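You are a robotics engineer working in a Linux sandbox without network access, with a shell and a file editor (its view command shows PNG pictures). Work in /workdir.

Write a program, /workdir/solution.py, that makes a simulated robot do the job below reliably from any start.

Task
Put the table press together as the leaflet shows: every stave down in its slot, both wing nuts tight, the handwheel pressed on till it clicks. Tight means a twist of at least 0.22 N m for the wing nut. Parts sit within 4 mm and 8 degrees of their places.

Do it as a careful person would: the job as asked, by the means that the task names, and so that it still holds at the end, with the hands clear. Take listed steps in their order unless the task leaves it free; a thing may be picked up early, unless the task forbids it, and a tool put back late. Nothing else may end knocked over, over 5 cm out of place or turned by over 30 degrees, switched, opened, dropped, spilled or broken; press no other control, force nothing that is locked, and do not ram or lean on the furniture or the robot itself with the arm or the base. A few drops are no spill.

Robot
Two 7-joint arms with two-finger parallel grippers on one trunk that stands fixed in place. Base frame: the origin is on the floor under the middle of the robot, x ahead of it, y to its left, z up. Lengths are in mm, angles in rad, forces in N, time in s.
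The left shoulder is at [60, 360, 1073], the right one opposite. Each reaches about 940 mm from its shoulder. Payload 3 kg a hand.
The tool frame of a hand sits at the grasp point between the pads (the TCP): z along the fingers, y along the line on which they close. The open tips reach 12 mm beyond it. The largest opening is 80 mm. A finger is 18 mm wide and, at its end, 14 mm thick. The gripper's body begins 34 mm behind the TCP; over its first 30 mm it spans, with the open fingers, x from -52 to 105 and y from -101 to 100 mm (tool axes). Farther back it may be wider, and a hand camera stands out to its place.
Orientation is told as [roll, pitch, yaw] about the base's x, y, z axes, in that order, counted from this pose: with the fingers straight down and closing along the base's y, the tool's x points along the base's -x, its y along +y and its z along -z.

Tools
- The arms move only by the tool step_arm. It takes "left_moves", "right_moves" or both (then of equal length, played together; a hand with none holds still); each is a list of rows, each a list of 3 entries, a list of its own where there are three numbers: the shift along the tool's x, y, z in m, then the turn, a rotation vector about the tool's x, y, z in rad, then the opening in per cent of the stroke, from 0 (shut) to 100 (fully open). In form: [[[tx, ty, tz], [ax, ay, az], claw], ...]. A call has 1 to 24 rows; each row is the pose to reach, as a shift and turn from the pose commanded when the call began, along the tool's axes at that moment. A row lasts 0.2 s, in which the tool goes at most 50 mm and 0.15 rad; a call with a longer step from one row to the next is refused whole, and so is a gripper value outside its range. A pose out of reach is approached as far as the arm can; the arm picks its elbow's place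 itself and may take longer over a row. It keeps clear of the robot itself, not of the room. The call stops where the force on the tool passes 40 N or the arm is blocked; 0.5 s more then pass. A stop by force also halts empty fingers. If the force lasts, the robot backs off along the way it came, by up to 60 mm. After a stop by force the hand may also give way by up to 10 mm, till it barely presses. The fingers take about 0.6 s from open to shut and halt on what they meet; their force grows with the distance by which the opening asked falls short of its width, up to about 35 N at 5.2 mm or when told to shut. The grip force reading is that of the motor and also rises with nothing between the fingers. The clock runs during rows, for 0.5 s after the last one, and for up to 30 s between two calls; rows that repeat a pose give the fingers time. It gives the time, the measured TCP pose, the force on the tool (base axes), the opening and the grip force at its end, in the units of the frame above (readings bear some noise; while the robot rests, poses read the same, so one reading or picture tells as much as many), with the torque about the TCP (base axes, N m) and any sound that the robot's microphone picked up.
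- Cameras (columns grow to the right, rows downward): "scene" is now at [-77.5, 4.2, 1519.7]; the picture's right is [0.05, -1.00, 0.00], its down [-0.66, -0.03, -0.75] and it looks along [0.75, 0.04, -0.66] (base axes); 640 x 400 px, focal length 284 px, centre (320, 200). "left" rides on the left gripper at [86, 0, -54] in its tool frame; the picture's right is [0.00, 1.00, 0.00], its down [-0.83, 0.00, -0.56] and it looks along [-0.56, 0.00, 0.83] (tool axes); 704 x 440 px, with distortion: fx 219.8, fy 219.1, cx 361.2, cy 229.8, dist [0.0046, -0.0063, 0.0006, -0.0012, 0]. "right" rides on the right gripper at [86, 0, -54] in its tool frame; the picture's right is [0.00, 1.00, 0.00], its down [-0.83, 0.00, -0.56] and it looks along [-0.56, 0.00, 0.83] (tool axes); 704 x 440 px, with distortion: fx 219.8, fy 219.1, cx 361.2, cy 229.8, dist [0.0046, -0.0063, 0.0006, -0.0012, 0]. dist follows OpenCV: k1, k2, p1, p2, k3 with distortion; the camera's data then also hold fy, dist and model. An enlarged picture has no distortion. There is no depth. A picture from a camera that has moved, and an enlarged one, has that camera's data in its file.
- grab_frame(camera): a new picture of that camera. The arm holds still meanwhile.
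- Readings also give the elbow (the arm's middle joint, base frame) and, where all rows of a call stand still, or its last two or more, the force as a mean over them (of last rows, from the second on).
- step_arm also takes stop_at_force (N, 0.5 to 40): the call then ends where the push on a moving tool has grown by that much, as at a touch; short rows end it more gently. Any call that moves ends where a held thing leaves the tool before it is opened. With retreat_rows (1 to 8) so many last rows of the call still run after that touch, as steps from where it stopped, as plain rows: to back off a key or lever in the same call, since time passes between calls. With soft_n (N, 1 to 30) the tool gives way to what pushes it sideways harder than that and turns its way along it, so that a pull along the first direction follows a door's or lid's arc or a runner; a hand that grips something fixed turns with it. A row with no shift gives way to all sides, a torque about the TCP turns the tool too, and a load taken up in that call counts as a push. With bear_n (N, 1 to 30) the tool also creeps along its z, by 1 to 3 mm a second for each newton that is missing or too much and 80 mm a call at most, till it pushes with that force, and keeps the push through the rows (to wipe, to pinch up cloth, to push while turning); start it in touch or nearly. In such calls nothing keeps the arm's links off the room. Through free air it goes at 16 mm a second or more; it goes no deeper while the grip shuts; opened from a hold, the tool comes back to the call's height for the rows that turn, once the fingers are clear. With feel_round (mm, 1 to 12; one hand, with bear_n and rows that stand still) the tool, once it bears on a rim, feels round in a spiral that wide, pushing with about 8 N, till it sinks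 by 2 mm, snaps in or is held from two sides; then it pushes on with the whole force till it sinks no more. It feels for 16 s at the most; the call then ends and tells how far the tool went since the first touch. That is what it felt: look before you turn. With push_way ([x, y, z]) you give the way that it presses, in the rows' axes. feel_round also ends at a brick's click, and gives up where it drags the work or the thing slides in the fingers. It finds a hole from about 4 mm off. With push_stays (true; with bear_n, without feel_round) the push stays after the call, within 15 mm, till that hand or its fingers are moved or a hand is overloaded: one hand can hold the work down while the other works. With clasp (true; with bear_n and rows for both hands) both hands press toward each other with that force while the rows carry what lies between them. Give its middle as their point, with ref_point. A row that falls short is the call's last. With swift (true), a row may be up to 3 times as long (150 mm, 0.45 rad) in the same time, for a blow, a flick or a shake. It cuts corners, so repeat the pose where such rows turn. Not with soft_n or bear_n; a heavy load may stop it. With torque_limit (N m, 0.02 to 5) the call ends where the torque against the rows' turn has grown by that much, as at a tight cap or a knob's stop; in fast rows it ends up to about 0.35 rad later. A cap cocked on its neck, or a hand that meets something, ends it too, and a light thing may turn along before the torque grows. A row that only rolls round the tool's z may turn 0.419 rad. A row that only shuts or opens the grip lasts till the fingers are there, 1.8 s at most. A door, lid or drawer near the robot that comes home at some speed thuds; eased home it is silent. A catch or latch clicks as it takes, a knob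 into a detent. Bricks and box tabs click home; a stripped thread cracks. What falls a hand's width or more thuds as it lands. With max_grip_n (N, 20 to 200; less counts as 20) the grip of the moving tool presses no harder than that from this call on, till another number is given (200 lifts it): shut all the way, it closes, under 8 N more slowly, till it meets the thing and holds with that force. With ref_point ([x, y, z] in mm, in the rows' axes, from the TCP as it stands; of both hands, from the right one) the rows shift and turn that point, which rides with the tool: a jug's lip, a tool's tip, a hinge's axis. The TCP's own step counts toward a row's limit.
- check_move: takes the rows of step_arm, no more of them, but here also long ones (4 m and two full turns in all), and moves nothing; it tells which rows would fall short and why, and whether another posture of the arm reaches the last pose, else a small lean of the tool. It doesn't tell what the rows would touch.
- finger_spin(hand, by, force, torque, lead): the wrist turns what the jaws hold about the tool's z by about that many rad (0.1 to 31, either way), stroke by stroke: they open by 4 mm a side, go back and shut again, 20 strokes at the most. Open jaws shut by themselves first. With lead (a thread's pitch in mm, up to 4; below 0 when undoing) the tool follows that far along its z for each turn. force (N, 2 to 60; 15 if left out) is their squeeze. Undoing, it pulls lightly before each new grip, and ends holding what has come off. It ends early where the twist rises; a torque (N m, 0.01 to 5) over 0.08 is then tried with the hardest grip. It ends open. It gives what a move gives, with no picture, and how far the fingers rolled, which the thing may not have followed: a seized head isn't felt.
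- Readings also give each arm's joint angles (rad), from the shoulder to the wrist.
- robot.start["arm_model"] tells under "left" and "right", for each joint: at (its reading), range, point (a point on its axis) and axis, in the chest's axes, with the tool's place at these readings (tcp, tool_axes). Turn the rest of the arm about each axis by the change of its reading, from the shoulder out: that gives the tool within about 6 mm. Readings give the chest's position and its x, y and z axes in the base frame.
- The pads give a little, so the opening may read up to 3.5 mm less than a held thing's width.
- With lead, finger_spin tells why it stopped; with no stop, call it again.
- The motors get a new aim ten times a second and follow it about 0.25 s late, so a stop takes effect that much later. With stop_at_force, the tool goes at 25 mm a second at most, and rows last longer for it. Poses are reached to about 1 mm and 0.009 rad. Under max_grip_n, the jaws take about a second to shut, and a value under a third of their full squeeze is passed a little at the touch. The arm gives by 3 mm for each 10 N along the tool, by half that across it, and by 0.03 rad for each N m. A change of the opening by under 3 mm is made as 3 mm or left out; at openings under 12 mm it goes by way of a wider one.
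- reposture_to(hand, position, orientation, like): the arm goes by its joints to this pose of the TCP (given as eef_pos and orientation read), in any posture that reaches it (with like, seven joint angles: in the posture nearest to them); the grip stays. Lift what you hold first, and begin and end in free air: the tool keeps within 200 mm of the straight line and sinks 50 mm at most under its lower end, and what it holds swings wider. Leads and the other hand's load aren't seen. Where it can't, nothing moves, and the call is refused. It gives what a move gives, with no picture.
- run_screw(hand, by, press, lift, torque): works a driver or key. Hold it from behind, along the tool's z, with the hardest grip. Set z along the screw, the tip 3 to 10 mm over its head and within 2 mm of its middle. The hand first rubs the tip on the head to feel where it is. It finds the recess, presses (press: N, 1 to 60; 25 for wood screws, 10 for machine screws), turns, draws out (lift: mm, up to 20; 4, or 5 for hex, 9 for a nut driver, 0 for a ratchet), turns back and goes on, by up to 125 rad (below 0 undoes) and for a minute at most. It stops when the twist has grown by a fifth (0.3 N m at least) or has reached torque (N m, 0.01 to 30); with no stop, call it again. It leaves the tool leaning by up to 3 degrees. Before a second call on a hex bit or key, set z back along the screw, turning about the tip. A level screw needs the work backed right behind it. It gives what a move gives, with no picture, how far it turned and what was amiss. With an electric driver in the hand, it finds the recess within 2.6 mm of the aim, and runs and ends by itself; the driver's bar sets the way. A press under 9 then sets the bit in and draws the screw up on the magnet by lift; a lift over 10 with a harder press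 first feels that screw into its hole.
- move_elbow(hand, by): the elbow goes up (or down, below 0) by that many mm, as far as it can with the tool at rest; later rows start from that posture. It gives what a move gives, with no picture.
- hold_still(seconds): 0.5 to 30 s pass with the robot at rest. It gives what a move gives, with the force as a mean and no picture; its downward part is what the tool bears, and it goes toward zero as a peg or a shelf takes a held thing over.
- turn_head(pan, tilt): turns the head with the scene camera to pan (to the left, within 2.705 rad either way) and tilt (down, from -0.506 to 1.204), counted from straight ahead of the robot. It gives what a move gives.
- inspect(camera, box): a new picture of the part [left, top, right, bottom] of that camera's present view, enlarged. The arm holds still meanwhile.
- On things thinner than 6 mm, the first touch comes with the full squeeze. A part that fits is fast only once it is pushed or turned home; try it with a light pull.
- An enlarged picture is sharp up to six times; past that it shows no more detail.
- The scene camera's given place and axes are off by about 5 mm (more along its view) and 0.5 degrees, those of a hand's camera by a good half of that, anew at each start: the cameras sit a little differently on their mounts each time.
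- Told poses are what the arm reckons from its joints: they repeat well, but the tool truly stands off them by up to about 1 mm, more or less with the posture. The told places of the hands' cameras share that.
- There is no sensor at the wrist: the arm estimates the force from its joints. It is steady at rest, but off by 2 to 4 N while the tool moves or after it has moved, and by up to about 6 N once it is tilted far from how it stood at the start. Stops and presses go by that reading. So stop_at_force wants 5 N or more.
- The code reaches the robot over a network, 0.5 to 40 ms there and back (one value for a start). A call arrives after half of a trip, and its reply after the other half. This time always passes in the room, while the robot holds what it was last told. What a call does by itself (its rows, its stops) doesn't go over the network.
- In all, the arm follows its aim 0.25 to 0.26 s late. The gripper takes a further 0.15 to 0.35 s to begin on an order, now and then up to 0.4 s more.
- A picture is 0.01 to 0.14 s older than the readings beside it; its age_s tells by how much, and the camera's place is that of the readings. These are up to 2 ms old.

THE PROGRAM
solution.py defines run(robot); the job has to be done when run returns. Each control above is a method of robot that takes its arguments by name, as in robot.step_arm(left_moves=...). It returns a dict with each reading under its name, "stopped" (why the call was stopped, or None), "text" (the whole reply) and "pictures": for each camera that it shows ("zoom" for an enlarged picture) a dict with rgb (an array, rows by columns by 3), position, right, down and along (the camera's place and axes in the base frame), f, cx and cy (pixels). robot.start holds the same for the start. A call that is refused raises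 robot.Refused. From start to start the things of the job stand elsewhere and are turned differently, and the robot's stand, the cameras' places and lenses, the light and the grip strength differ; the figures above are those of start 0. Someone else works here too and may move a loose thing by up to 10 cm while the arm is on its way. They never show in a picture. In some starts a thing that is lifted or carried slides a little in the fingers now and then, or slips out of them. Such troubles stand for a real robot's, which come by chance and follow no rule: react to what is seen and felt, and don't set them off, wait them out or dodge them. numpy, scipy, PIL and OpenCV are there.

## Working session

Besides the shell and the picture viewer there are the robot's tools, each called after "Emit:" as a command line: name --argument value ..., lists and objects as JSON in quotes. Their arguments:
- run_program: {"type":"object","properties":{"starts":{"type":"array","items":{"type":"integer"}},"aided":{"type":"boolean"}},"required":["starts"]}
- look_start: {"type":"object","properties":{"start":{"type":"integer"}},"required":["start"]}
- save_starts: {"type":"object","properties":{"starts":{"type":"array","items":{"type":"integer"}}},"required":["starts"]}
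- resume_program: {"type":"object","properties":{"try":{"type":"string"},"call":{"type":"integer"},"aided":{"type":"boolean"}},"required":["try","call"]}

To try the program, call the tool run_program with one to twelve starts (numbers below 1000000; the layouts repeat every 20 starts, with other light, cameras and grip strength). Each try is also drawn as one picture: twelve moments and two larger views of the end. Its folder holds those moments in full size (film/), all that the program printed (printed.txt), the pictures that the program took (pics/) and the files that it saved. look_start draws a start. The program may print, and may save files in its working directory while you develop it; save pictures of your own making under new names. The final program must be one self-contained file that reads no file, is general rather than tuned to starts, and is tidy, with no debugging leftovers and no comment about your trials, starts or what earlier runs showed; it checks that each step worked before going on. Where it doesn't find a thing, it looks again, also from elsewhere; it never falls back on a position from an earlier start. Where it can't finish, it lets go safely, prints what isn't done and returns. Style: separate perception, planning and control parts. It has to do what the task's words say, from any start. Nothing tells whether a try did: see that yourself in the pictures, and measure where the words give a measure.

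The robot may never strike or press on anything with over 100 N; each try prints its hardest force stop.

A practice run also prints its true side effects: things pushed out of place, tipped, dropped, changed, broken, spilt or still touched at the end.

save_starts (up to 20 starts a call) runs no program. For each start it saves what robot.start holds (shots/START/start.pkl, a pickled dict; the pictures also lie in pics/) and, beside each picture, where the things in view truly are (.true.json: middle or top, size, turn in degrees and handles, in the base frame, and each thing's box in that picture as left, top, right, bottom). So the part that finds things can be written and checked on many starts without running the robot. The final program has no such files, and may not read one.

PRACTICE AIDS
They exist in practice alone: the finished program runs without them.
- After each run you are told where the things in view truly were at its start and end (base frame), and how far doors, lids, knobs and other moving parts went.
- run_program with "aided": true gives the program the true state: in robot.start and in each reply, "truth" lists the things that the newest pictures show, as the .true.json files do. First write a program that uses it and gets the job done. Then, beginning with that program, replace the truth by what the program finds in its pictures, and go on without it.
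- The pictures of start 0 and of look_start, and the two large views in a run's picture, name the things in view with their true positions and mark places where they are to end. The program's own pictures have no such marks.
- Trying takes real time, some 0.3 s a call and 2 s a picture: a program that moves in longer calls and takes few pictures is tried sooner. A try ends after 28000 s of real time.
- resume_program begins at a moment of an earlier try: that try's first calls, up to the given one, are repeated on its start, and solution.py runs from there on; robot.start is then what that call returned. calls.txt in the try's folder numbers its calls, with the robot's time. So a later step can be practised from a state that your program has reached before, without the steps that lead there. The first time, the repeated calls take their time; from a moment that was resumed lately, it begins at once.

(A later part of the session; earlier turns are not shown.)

View /tmp/m.png

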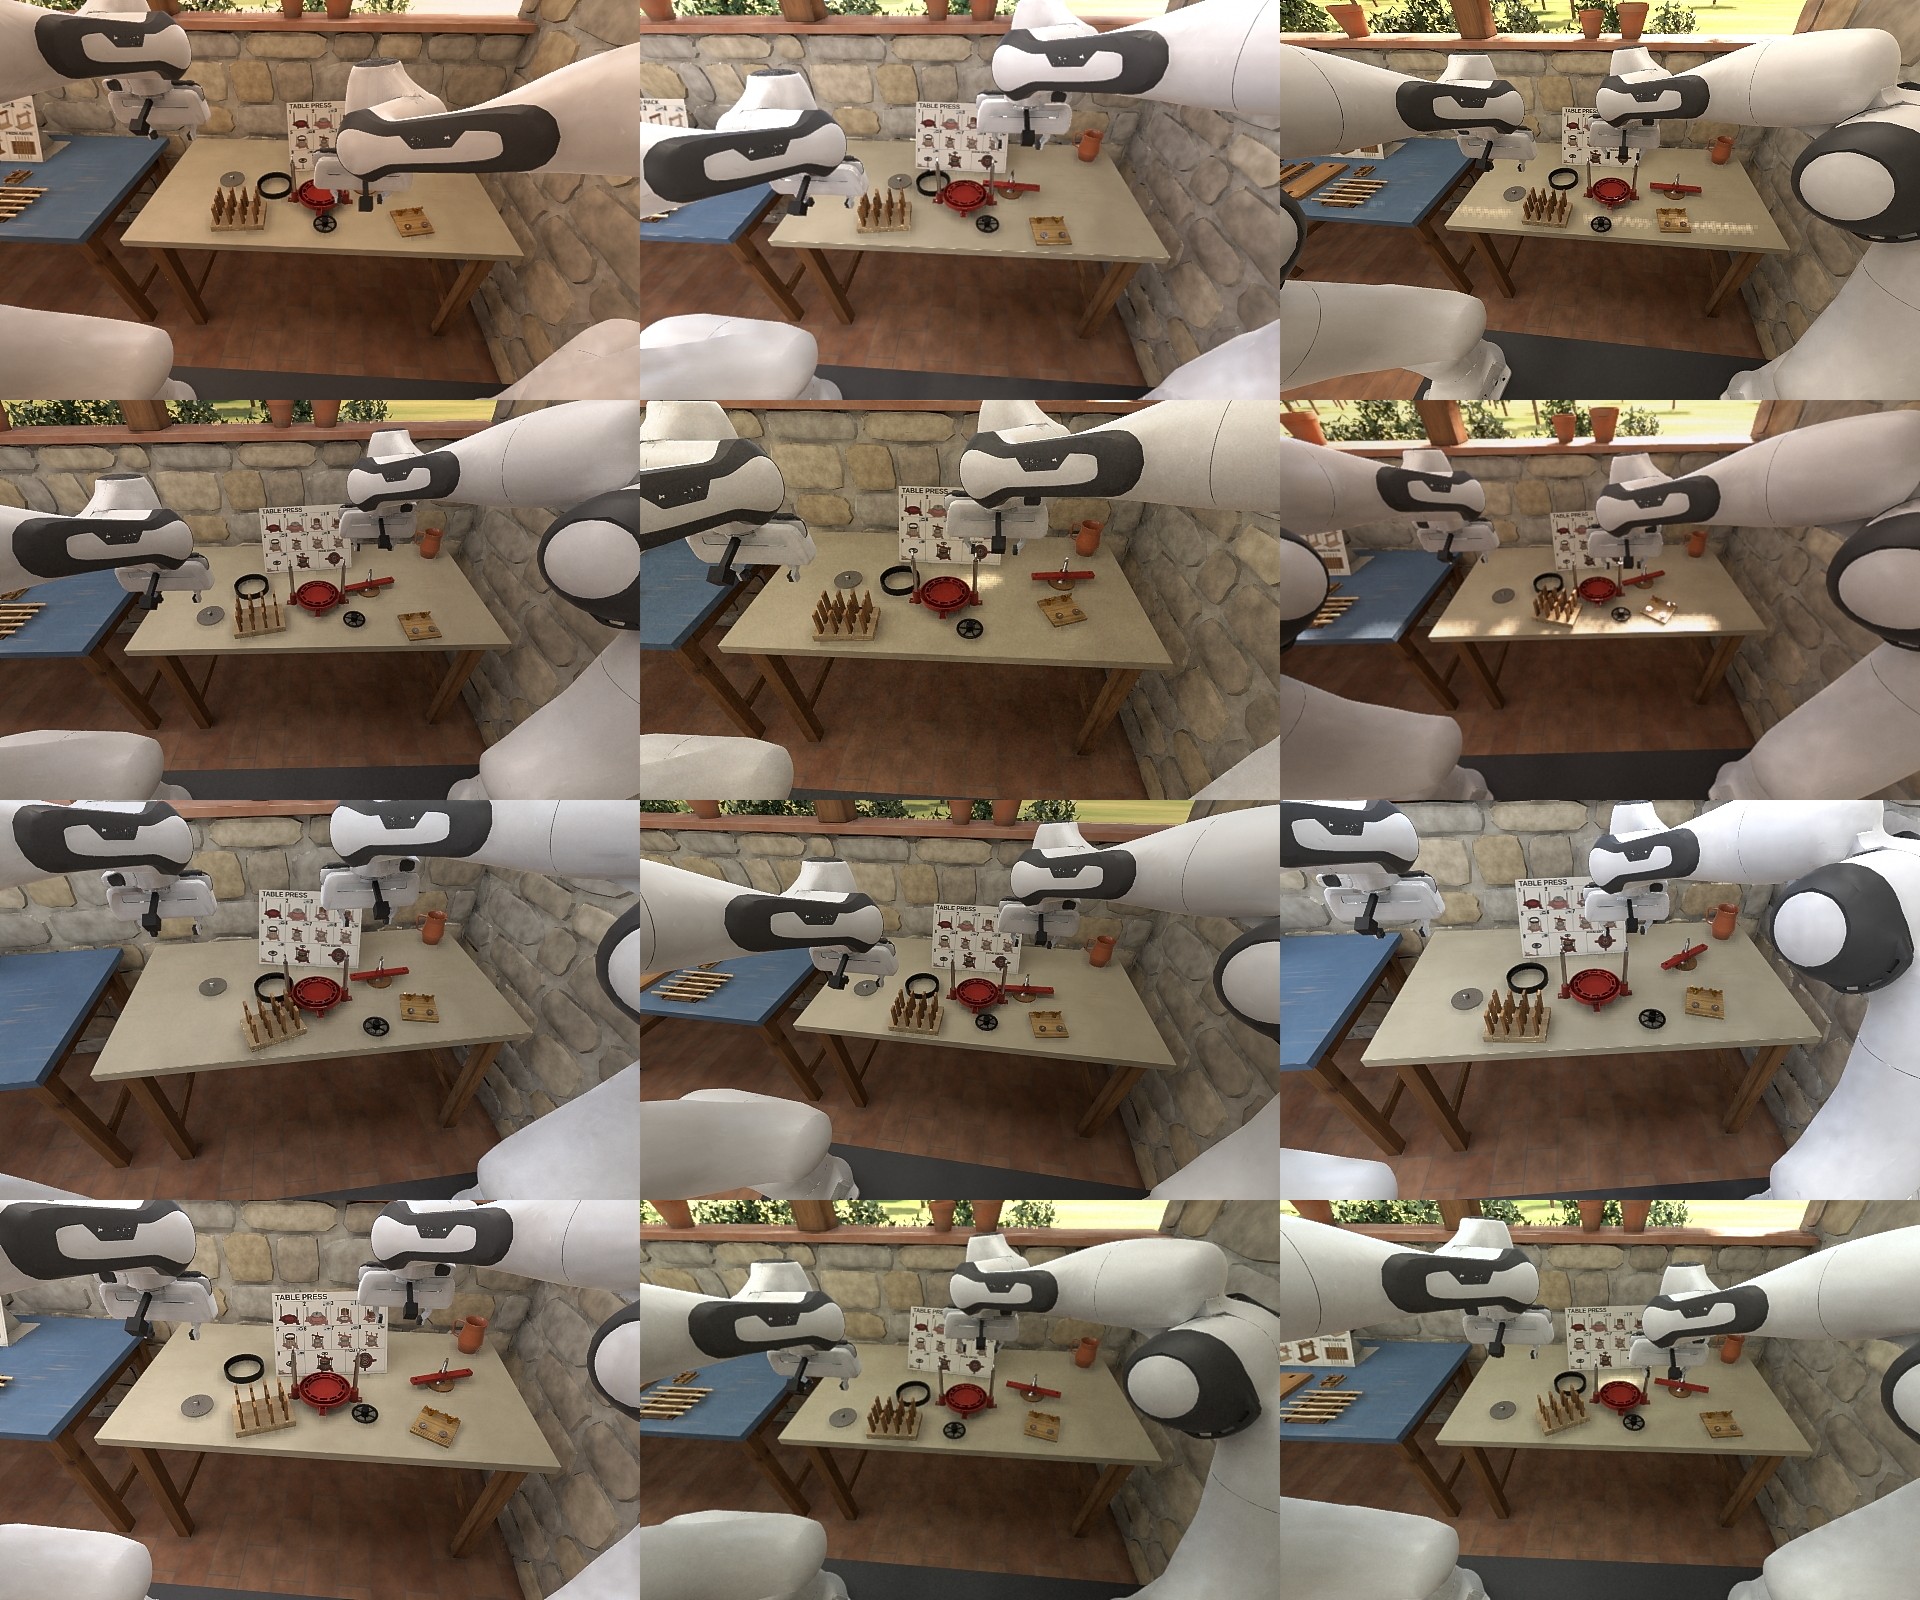

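```bash
mkdir -p /workdir/dev; cd /workdir; cat > dev/base.py <<'EOF'
import numpy as np, cv2, math, time, pickle
from scipy.spatial.transform import Rotation as Rot
R0 = np.diag([-1.0, 1.0, -1.0])
def rpy(o): return Rot.from_euler('xyz', o).as_matrix() @ R0
def down(yaw=0, pitch=0, roll=0): return rpy([roll, pitch, yaw])
class Bot:
    def __init__(s, robot):
        s.r = robot; s.last = robot.start
        s.grip = {h: robot.start[h+'_gripper_width']/0.8 for h in ('left','right')}
        s.grip = {h: min(100,max(0,g)) for h,g in s.grip.items()}
    def pose(s, h): return np.array(s.last[h+'_eef_pos']), rpy(s.last[h+'_orientation'])
    def goto(s, h, p=None, R=None, g=None, step=40, rstep=0.12, **kw):
        if g is not None: s.grip[h] = g
        while True:
            p0, Ra = s.pose(h)
            pt = p0 if p is None else np.array(p, float)
            Rt = Ra if R is None else R
            d = Ra.T @ (pt - p0); rv = Rot.from_matrix(Ra.T @ Rt).as_rotvec()
            n = max(1, math.ceil(np.linalg.norm(d)/step), math.ceil(np.linalg.norm(rv)/rstep))
            rows = [[list(d*i/n/1000), list(rv*i/n), s.grip[h]] for i in range(1, min(n,24)+1)]
            s.last = s.r.step_arm(**{h+'_moves': rows}, **kw)
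            if s.last['stopped']: print('STOP', s.last['stopped'])
            if n <= 24 or s.last['stopped']: return s.last
    def zoom(s, cam, box):
        r = s.r.inspect(camera=cam, box=[int(b) for b in box]); return r['pictures']['zoom']
    def frame(s, cam):
        r = s.r.grab_frame(camera=cam); return r['pictures'][cam]
def proj(pic, P):
    d = np.array(P,float) - pic['position']
    z = d @ pic['along']
    return np.stack([pic['cx'] + pic['f']*(d @ pic['right'])/z, pic['cy'] + pic.get('fy',pic['f'])*(d @ pic['down'])/z], -1)
def zoom_at(b, cam, pic, P, size):
    u = proj(pic, P); z = (np.array(P)-pic['position']) @ pic['along']
    w = size/z*pic['f']/2; H,W = pic['rgb'].shape[:2]
    return b.zoom(cam, [max(0,u[0]-w), max(0,u[1]-w*H/W), min(W,u[0]+w), min(H,u[1]+w*H/W)])
EOF
cat dev/base.py > solution.py; cat >> solution.py <<'EOF'
def run(robot):
    b = Bot(robot)
    print(robot.start.keys()); print(robot.start.get('truth'))
    t=time.time()
    r=b.goto('right', [450,-400,1150]); print(r['text']); print(r.keys(), r['pictures'].keys(), time.time()-t)
    b.goto('left', [450,500,1150])
    t=time.time()
    p = b.frame('scene'); print(time.time()-t)
    z=b.zoom('scene',[270,90,400,180]); print({k:(v if k!='rgb' else v.shape) for k,v in z.items()})
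    b.zoom('scene',[270,160,400,240])
    b.goto('right', [700,30,1100], down(0,-0.6))
    p = b.frame('right')
    z=zoom_at(b,'right',p,[1120,80,880],500);print({k:(v if k!='rgb' else v.shape) for k,v in z.items()})
    print(b.last['text'])
EOF
```

```text
(no output)
```

Emit:
run_program --starts '[0]' --aided true

```text
start 0: the program ran to its end; ended at 8 s after 8 calls; force stops 0; side effects: none; picture: runs/003_start0/film.png
truly, at the start (base frame, mm): strainer plate middle [911.0, 445.0, 754.0], turned 148.0 degrees; hoop middle [866.0, 246.0, 755.0], turned 92.0 degrees; press head middle [886.0, -135.0, 797.0], turned -103.0 degrees; stave middle [628.0, 414.0, 798.0], turned -85.0 degrees; stave middle [632.0, 368.0, 798.0], turned -85.0 degrees; stave middle [637.0, 322.0, 798.0], turned -85.0 degrees; stave middle [641.0, 276.0, 798.0], turned -85.0 degrees; stave middle [674.0, 418.0, 798.0], turned -85.0 degrees; stave middle [678.0, 372.0, 798.0], turned -85.0 degrees; stave middle [682.0, 326.0, 798.0], turned -85.0 degrees; stave middle [687.0, 281.0, 798.0], turned -85.0 degrees; stave middle [719.0, 422.0, 798.0], turned -85.0 degrees; stave middle [724.0, 377.0, 798.0], turned -85.0 degrees; stave middle [728.0, 331.0, 798.0], turned -85.0 degrees; stave middle [733.0, 285.0, 798.0], turned -85.0 degrees; washer middle [644.0, -273.0, 762.0], turned -77.0 degrees
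truly, at the end (base frame, mm): strainer plate middle [911.0, 445.0, 754.0], turned 148.0 degrees; hoop middle [866.0, 246.0, 755.0], turned 92.0 degrees; press head middle [886.0, -135.0, 797.0], turned -103.0 degrees; stave middle [628.0, 414.0, 798.0], turned -85.0 degrees; stave middle [632.0, 368.0, 798.0], turned -85.0 degrees; stave middle [637.0, 322.0, 798.0], turned -85.0 degrees; stave middle [641.0, 276.0, 798.0], turned -85.0 degrees; stave middle [674.0, 418.0, 798.0], turned -85.0 degrees; stave middle [678.0, 372.0, 798.0], turned -85.0 degrees; stave middle [682.0, 326.0, 798.0], turned -85.0 degrees; stave middle [687.0, 281.0, 798.0], turned -85.0 degrees; stave middle [719.0, 422.0, 798.0], turned -85.0 degrees; stave middle [724.0, 377.0, 798.0], turned -85.0 degrees; stave middle [728.0, 331.0, 798.0], turned -85.0 degrees; stave middle [733.0, 285.0, 798.0], turned -85.0 degrees; washer middle [644.0, -273.0, 762.0], turned -77.0 degrees
left_gripper_width: 80.0
left_grip_force: 0.1
left_joint angles: [-0.012, -0.332, -0.042, 2.135, -0.014, 1.339, -0.049]
left_elbow: [35.1, 363.0, 1398.9]
right_eef_pos: [449.8, -400.6, 1150.0]
right_orientation: [0.001, 0.0, 0.0]
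right_wrist_force: [-1.6, -0.5, 0.5]
right_torque: [-0.03, -0.1, 0.14]
right_gripper_width: 80.0
right_grip_force: 0.0
right_joint angles: [0.281, -0.559, -0.321, 2.384, -0.173, 1.297, 0.054]
right_elbow: [-29.9, -412.9, 1382.1]
right joints allow a turn about the tool's z of: [2.269, -4.538]
chest position: [0.1, -0.0, 1073.1]
chest axes: [[1.0, -0.0001, -0.0001], [0.0001, 1.0, 0.0], [0.0001, 0.0, 1.0]]
head pan, tilt: [0.049, 0.724]
dict_keys(['stopped', 'text', 'clock', 'left_eef_pos', 'left_orientation', 'left_wrist_force', 'left_torque', 'left_gripper_width', 'left_grip_force', 'left_joint angles', 'left_elbow', 'right_eef_pos', 'right_orientation', 'right_wrist_force', 'right_torque', 'right_gripper_width', 'right_grip_force', 'right_joint angles', 'right_elbow', "right joints allow a turn about the tool's z of", 'chest position', 'chest axes', 'head pan, tilt', 'truth', 'pictures']) dict_keys([]) 0.8830134868621826
0.5468628406524658
{'position': array([ -77.6,    4.2, 1519.7]), 'right': array([ 0.0482, -0.9988,  0.    ]), 'down': array([-0.6618, -0.0319, -0.749 ]), 'along': array([ 0.7481,  0.0361, -0.6626]), 'f': 1263.4, 'cx': 253.3, 'cy': 488.9, 'age_s': 0.03, 'rgb': (400, 640, 3)}
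{'position': array([ 598.1,   29.5, 1096.9]), 'right': array([2.9e-03, 1.0e+00, 7.0e-04]), 'down': array([ 0.3651, -0.0017,  0.931 ]), 'along': array([ 0.931 , -0.0026, -0.3651]), 'f': 792.7, 'cx': 279.8, 'cy': 238.3, 'age_s': 0.048, 'rgb': (442, 704, 3)}
clock: 7.9
left_eef_pos: [450.0, 500.2, 1149.9]
left_orientation: [0.0, 0.0, 0.0]
left_wrist_force: [0.2, -0.5, 2.1]
left_torque: [0.05, 0.17, 0.04]
left_gripper_width: 80.0
left_grip_force: 0.1
left_joint angles: [-0.112, -0.464, -0.199, 2.328, -0.093, 1.271, -0.262]
left_elbow: [-11.0, 368.0, 1392.0]
right_eef_pos: [700.3, 29.3, 1099.6]
right_orientation: [0.0, -0.598, -0.004]
right_wrist_force: [-1.9, -0.1, 4.3]
right_torque: [-0.01, 0.17, 0.06]
right_gripper_width: 80.0
right_grip_force: 0.2
right_joint angles: [0.602, 0.384, -0.017, 1.639, -0.52, 0.67, 0.929]
right_elbow: [221.9, -250.9, 1335.1]
right joints allow a turn about the tool's z of: [1.222, -4.712]
chest position: [0.0, 0.1, 1073.1]
chest axes: [[1.0, 0.0, 0.0], [0.0, 1.0, 0.0], [0.0, 0.0, 1.0]]
head pan, tilt: [0.049, 0.724]
```

```bash
cd /workdir; ls -R runs/003_start0 | head -50; cat runs/003_start0/calls.txt; head -c 3000 runs/003_start0/printed.txt
```

```text
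runs/003_start0:
calls.txt
film
film.png
pics
printed.txt
solution.py

runs/003_start0/film:
00_0s.png
01_0s.png
02_0s.png
03_4s.png
04_4s.png
05_4s.png
06_4s.png
07_4s.png
08_4s.png
09_8s.png
10_8s.png
11_8s.png

runs/003_start0/pics:
000_left.json
000_left.png
000_right.json
000_right.png
000_scene.json
000_scene.png
003_scene.json
003_scene.png
004_zoom.json
004_zoom.png
005_zoom.json
005_zoom.png
007_right.json
007_right.png
008_zoom.json
008_zoom.png
1 2.5 s step_arm
2 3.9 s step_arm
3 3.9 s grab_frame
4 3.9 s inspect
5 4.0 s inspect
6 7.9 s step_arm
7 7.9 s grab_frame
8 8.0 s inspect
dict_keys(['stopped', 'text', 'clock', 'left_eef_pos', 'left_orientation', 'left_wrist_force', 'left_torque', 'left_gripper_width', 'left_grip_force', 'left_joint angles', 'left_elbow', 'right_eef_pos', 'right_orientation', 'right_wrist_force', 'right_torque', 'right_gripper_width', 'right_grip_force', 'right_joint angles', 'right_elbow', 'chest position', 'chest axes', 'head pan, tilt', 'truth', 'pictures', 'arm_model'])
[{'name': 'strainer plate', 'centre': [911.0, 445.0, 754.0], 'size': [106.0, 106.0, 28.0], 'yaw': 148.0, 'tilt': 0, 'foot_top_z': [740.0, 768.0]}, {'name': 'hoop', 'centre': [866.0, 246.0, 755.0], 'size': [150.0, 150.0, 31.0], 'yaw': 92.0, 'tilt': 0, 'foot_top_z': [740.0, 771.0]}, {'name': 'press head', 'centre': [886.0, -135.0, 797.0], 'size': [236.0, 104.0, 114.0], 'yaw': -103.0, 'tilt': 0, 'foot_top_z': [740.0, 854.0]}, {'name': 'stave', 'centre': [628.0, 414.0, 798.0], 'size': [9.0, 25.0, 100.0], 'yaw': -85.0, 'tilt': 0, 'foot_top_z': [748.0, 848.0]}, {'name': 'stave', 'centre': [632.0, 368.0, 798.0], 'size': [9.0, 25.0, 100.0], 'yaw': -85.0, 'tilt': 0, 'foot_top_z': [748.0, 848.0]}, {'name': 'stave', 'centre': [637.0, 322.0, 798.0], 'size': [9.0, 25.0, 100.0], 'yaw':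 -85.0, 'tilt': 0, 'foot_top_z': [748.0, 848.0]}, {'name': 'stave', 'centre': [641.0, 276.0, 798.0], 'size': [9.0, 25.0, 100.0], 'yaw': -85.0, 'tilt': 0, 'foot_top_z': [748.0, 848.0]}, {'name': 'stave', 'centre': [674.0, 418.0, 798.0], 'size': [9.0, 25.0, 100.0], 'yaw': -85.0, 'tilt': 0, 'foot_top_z': [748.0, 848.0]}, {'name': 'stave', 'centre': [678.0, 372.0, 798.0], 'size': [9.0, 25.0, 100.0], 'yaw': -85.0, 'tilt': 0, 'foot_top_z': [748.0, 848.0]}, {'name': 'stave', 'centre': [682.0, 326.0, 798.0], 'size': [9.0, 25.0, 100.0], 'yaw': -85.0, 'tilt': 0, 'foot_top_z': [748.0, 848.0]}, {'name': 'stave', 'centre': [687.0, 281.0, 798.0], 'size': [9.0, 25.0, 100.0], 'yaw': -85.0, 'tilt': 0, 'foot_top_z': [748.0, 848.0]}, {'name': 'stave', 'centre': [719.0, 422.0, 798.0], 'size': [9.0, 25.0, 100.0], 'yaw': -85.0, 'tilt': 0, 'foot_top_z': [748.0, 848.0]}, {'name': 'stave', 'centre': [724.0, 377.0, 798.0], 'size': [9.0, 25.0, 100.0], 'yaw': -85.0, 'tilt': 0, 'foot_top_z': [748.0, 848.0]}, {'name': 'stave', 'centre': [728.0, 331.0, 798.0], 'size': [9.0, 25.0, 100.0], 'yaw': -85.0, 'tilt': 0, 'foot_top_z': [748.0, 848.0]}, {'name': 'stave', 'centre': [733.0, 285.0, 798.0], 'size': [9.0, 25.0, 100.0], 'yaw': -85.0, 'tilt': 0, 'foot_top_z': [748.0, 848.0]}, {'name': 'washer', 'centre': [644.0, -273.0, 762.0], 'size': [26.0, 26.0, 4.0], 'yaw': -77.0, 'tilt': 0, 'foot_top_z': [760.0, 764.0]}]
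clock: 2.5
left_eef_pos: [515.2, 387.5, 1183.7]
left_orientation: [0.0, 0.0, 0.0]
left_wrist_force: [-0.2, -1.1, 1.8]
left_torque: [0.08, 0.03, 0.37]
left_gripper_width: 80.0
left_grip_force: 0.1
left_joint angles: [-0.012, -0.332, -0.042, 2.135, -0.014, 1.339, -0.049]
left_elbow: [35.1, 363.0, 1398.9]
right_eef_pos: [449.8, -400.6, 1150.0]
right_orientation: [0.001, 0.0, 0.0]
right_wrist
```

View /workdir/runs/003_start0/pics/004_zoom.png

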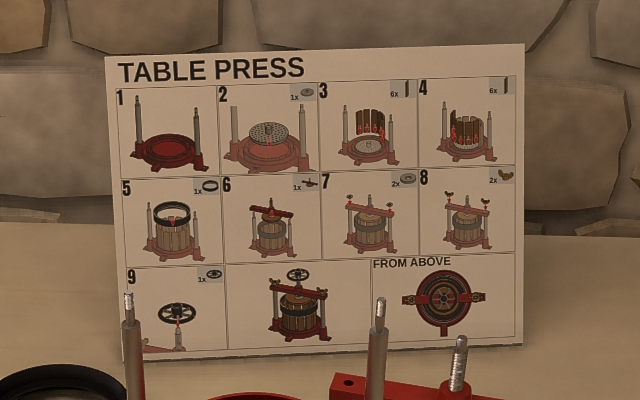

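View /workdir/runs/003_start0/pics/005_zoom.png

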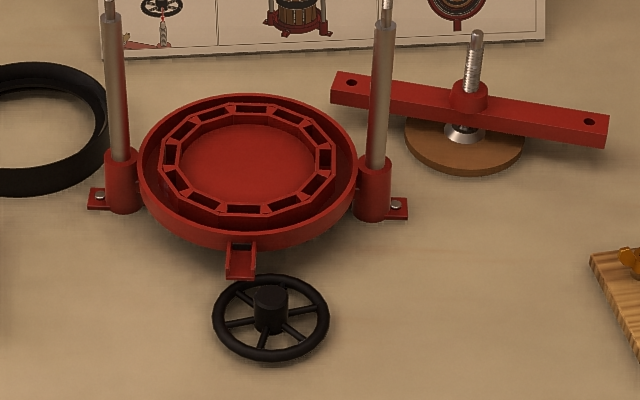

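View /workdir/runs/003_start0/pics/008_zoom.png

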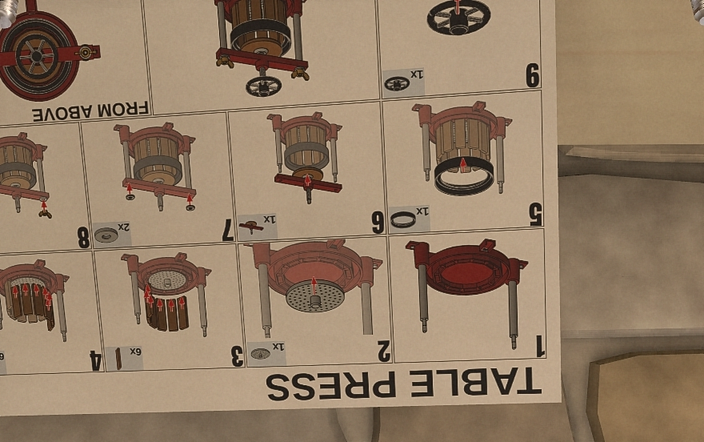

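```bash
cd /workdir; cat dev/base.py > solution.py; cat >> solution.py <<'EOF'
def run(robot):
    b = Bot(robot)
    r=b.goto('right', [450,-400,1150])
    b.goto('left', [450,500,1150])
    p = b.frame('scene')
    b.zoom('scene',[195,160,295,235])
    b.zoom('scene',[345,170,445,240])
    b.goto('right', [760,30,1080], down(0,-0.55))
    p = b.frame('right')
    for x in (290,340,390,440):
        for y in (170,215,260):
            b.zoom('right',[x-40,y-25,x+40,y+25])
    b.goto('right', [700,0,1080], down(0,0))
    b.goto('right', [740,-280,880], down(0,0))
    p = b.frame('right')
    zoom_at(b,'right',p,[690,-260,765],200)
    zoom_at(b,'right',p,[886,-135,800],300)
    b.goto('right', [620,-280,830], down(0,0))
    p = b.frame('right')
    zoom_at(b,'right',p,[690,-260,765],200)
    b.goto('left', [680,400,1000], down(0,0))
    b.goto('left', [880,400,880], down(0,0))
    p = b.frame('left')
    zoom_at(b,'left',p,[911,445,754],200)
    zoom_at(b,'left',p,[866,246,755],250)
    b.goto('left', [680,350,920], down(0,0))
    p = b.frame('left')
    zoom_at(b,'left',p,[680,350,800],300)
EOF
```

```text
(no output)
```

Emit:
run_program --starts '[0]'

```text
start 0: the program ran to its end; ended at 22 s after 35 calls; force stops 0; side effects: none; picture: runs/004_start0/film.png
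truly, at the start (base frame, mm): strainer plate middle [911.0, 445.0, 754.0], turned 148.0 degrees; hoop middle [866.0, 246.0, 755.0], turned 92.0 degrees; press head middle [886.0, -135.0, 797.0], turned -103.0 degrees; stave middle [628.0, 414.0, 798.0], turned -85.0 degrees; stave middle [632.0, 368.0, 798.0], turned -85.0 degrees; stave middle [637.0, 322.0, 798.0], turned -85.0 degrees; stave middle [641.0, 276.0, 798.0], turned -85.0 degrees; stave middle [674.0, 418.0, 798.0], turned -85.0 degrees; stave middle [678.0, 372.0, 798.0], turned -85.0 degrees; stave middle [682.0, 326.0, 798.0], turned -85.0 degrees; stave middle [687.0, 281.0, 798.0], turned -85.0 degrees; stave middle [719.0, 422.0, 798.0], turned -85.0 degrees; stave middle [724.0, 377.0, 798.0], turned -85.0 degrees; stave middle [728.0, 331.0, 798.0], turned -85.0 degrees; stave middle [733.0, 285.0, 798.0], turned -85.0 degrees; washer middle [644.0, -273.0, 762.0], turned -77.0 degrees
truly, at the end (base frame, mm): strainer plate middle [911.0, 445.0, 754.0], turned 148.0 degrees; hoop middle [866.0, 246.0, 755.0], turned 92.0 degrees; press head middle [886.0, -135.0, 797.0], turned -103.0 degrees; stave middle [628.0, 414.0, 798.0], turned -85.0 degrees; stave middle [632.0, 368.0, 798.0], turned -85.0 degrees; stave middle [637.0, 322.0, 798.0], turned -85.0 degrees; stave middle [641.0, 276.0, 798.0], turned -85.0 degrees; stave middle [674.0, 418.0, 798.0], turned -85.0 degrees; stave middle [678.0, 372.0, 798.0], turned -85.0 degrees; stave middle [682.0, 326.0, 798.0], turned -85.0 degrees; stave middle [687.0, 281.0, 798.0], turned -85.0 degrees; stave middle [719.0, 422.0, 798.0], turned -85.0 degrees; stave middle [724.0, 377.0, 798.0], turned -85.0 degrees; stave middle [728.0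, 331.0, 798.0], turned -85.0 degrees; stave middle [733.0, 285.0, 798.0], turned -85.0 degrees; washer middle [644.0, -273.0, 762.0], turned -77.0 degrees
```

```bash
cd /workdir; ls runs/004_start0/pics/*.png; cat > dev/mont.py <<'EOF'
import sys
from PIL import Image, ImageDraw
out=sys.argv[1]; cols=int(sys.argv[2]); fs=[a for a in sys.argv[3:] if not a.startswith('-')]
rot='-r' in sys.argv
sc=[float(a[2:]) for a in sys.argv if a.startswith('-s')]; sc=sc[0] if sc else 1
ims=[Image.open(f).convert('RGB') for f in fs]
if rot: ims=[i.rotate(180) for i in ims]
ims=[i.resize((int(i.width*sc),int(i.height*sc)),Image.LANCZOS) for i in ims]
w=max(i.width for i in ims); h=max(i.height for i in ims)
W=Image.new('RGB',(w*cols,h*((len(ims)+cols-1)//cols)))
for k,i in enumerate(ims):
    ImageDraw.Draw(i).text((3,3),'/'.join(fs[k].split('/')[-3:]),fill=(255,255,0))
    W.paste(i,((k%cols)*w,(k//cols)*h))
W.save(out)
EOF
cd runs/004_start0/pics; python3 ../../../dev/mont.py /tmp/m.png 3 -r 0{19,16,13,18,15,12,17,14,11}_zoom.png;  python3 ../../../dev/mont.py /tmp/m2.png 2 004_zoom.png 005_zoom.png
```

```text
runs/004_start0/pics/000_left.png
runs/004_start0/pics/000_right.png
runs/004_start0/pics/000_scene.png
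runs/004_start0/pics/003_scene.png
runs/004_start0/pics/004_zoom.png
runs/004_start0/pics/005_zoom.png
runs/004_start0/pics/007_right.png
runs/004_start0/pics/008_zoom.png
runs/004_start0/pics/009_zoom.png
runs/004_start0/pics/010_zoom.png
runs/004_start0/pics/011_zoom.png
runs/004_start0/pics/012_zoom.png
runs/004_start0/pics/013_zoom.png
runs/004_start0/pics/014_zoom.png
runs/004_start0/pics/015_zoom.png
runs/004_start0/pics/016_zoom.png
runs/004_start0/pics/017_zoom.png
runs/004_start0/pics/018_zoom.png
runs/004_start0/pics/019_zoom.png
runs/004_start0/pics/023_right.png
runs/004_start0/pics/024_zoom.png
runs/004_start0/pics/025_zoom.png
runs/004_start0/pics/027_right.png
runs/004_start0/pics/028_zoom.png
runs/004_start0/pics/032_left.png
runs/004_start0/pics/033_zoom.png
runs/004_start0/pics/034_zoom.png
runs/004_start0/pics/037_left.png
runs/004_start0/pics/038_zoom.png
```

View /tmp/m.png

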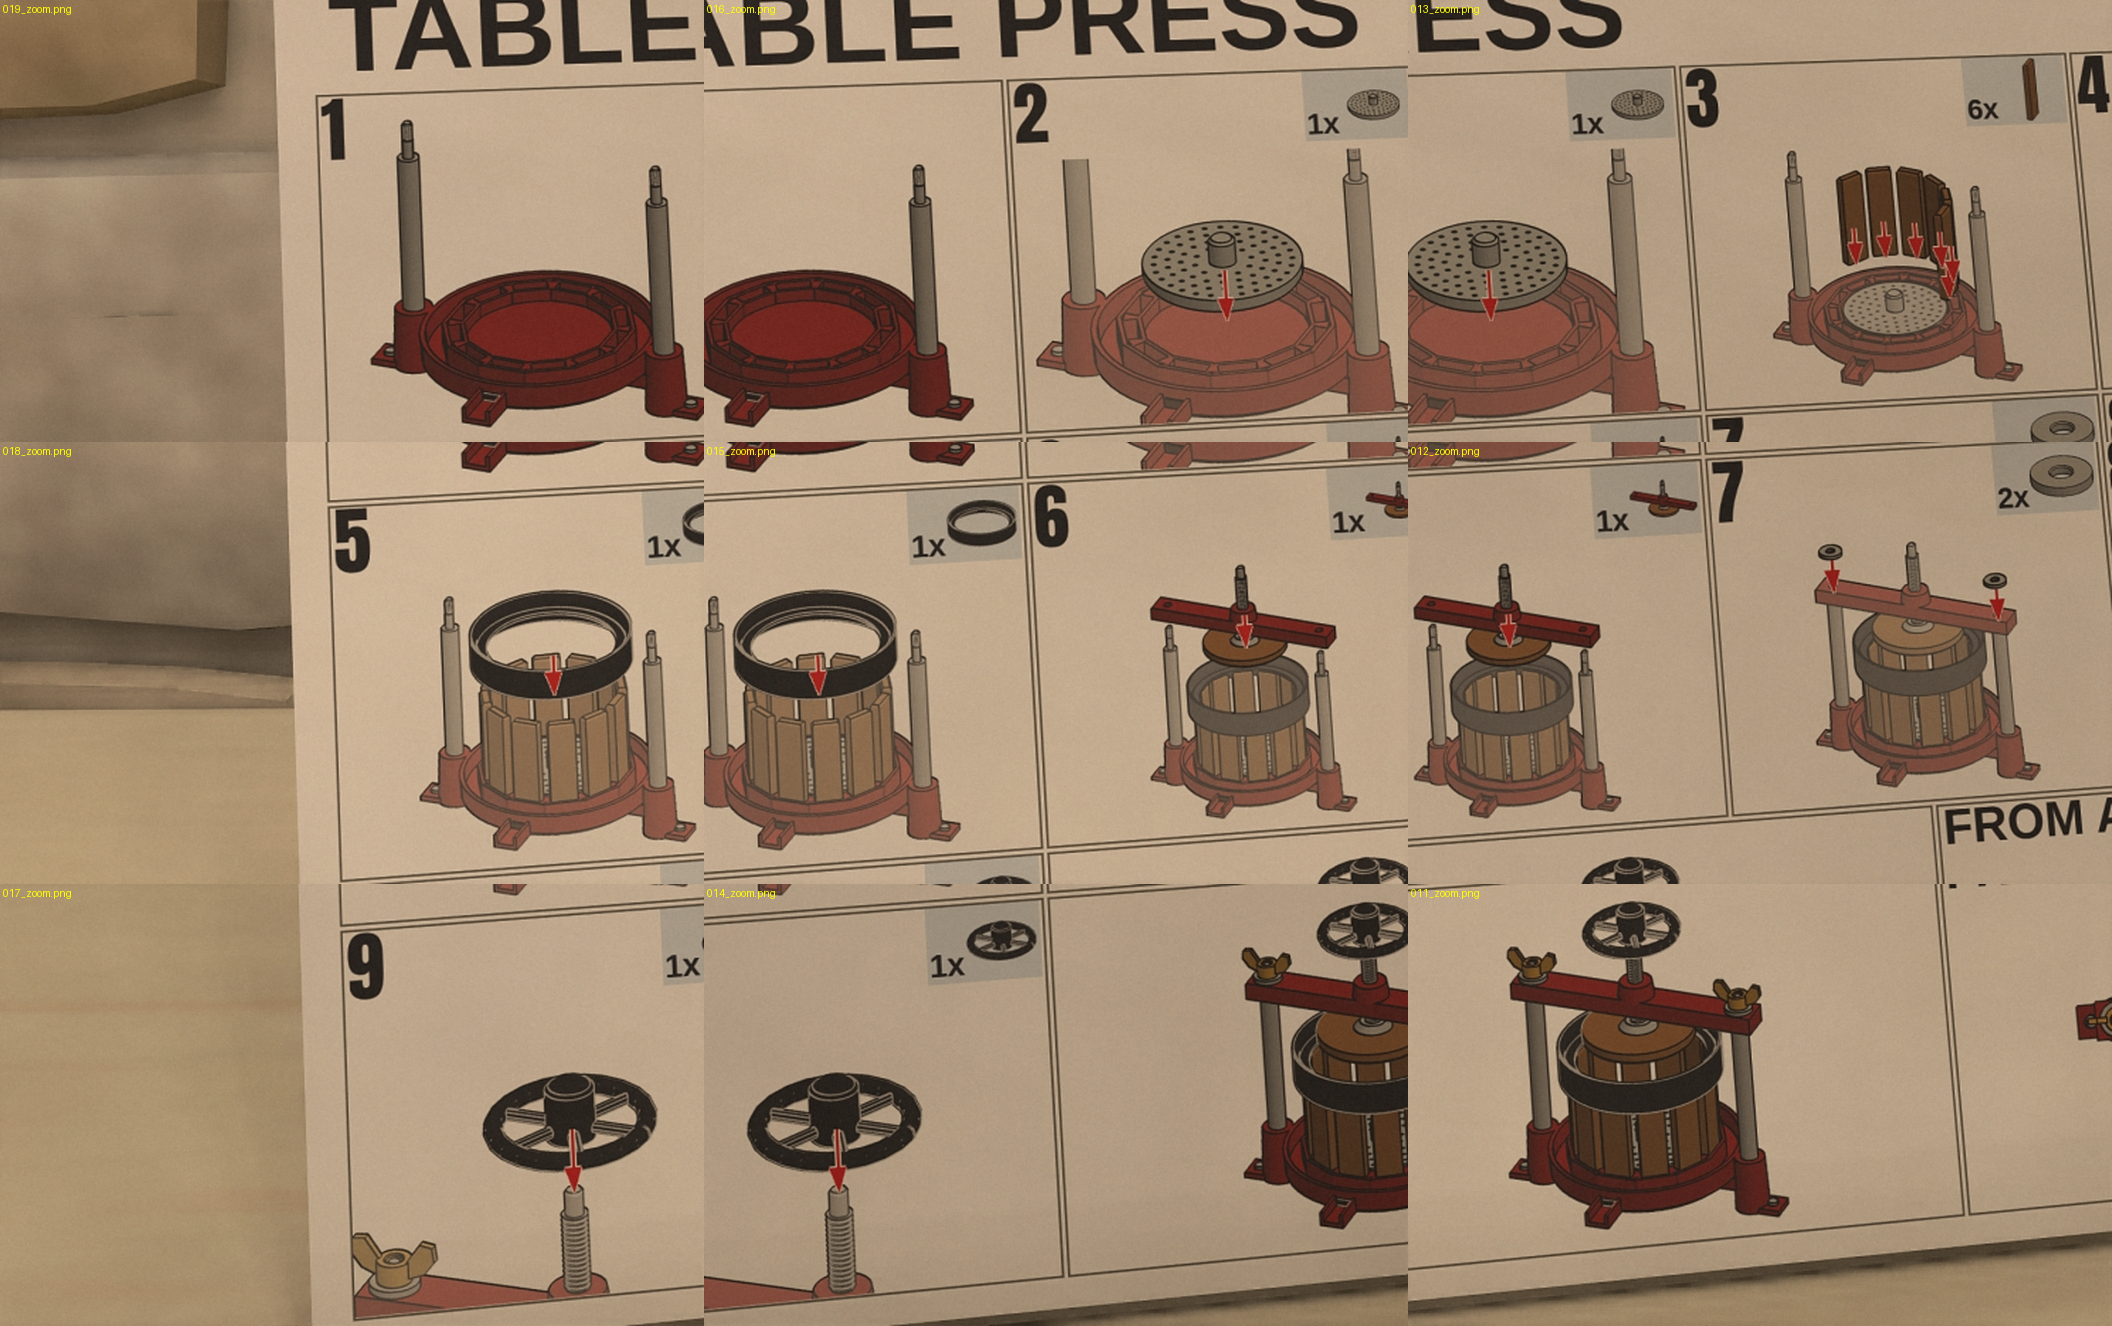

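View /tmp/m2.png

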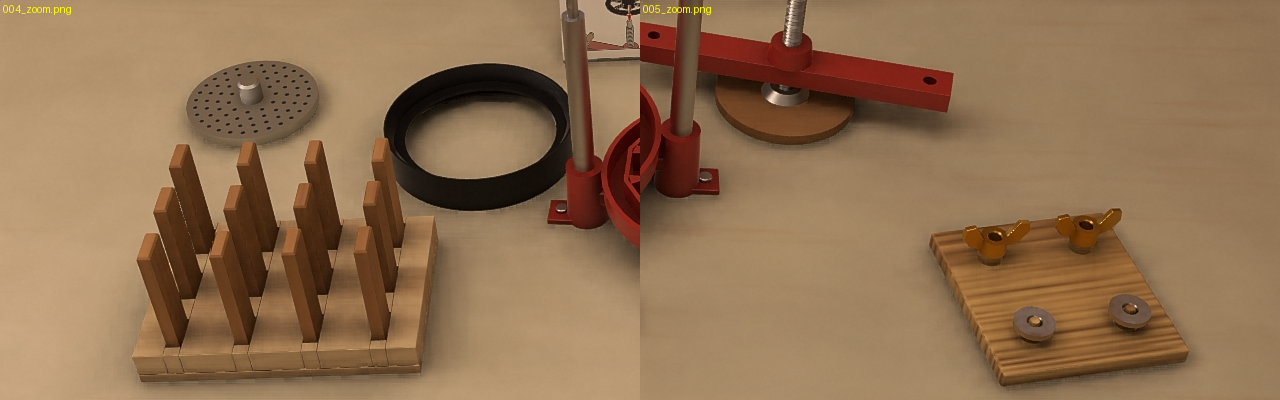

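```bash
cd /workdir/runs/004_start0/pics; python3 ../../../dev/mont.py /tmp/m.png 3 -r 010_zoom.png 009_zoom.png 008_zoom.png 023_right.png 024_zoom.png 025_zoom.png 028_zoom.png 032_left.png 033_zoom.png 034_zoom.png 037_left.png 038_zoom.png
```

```text
(no output)
```

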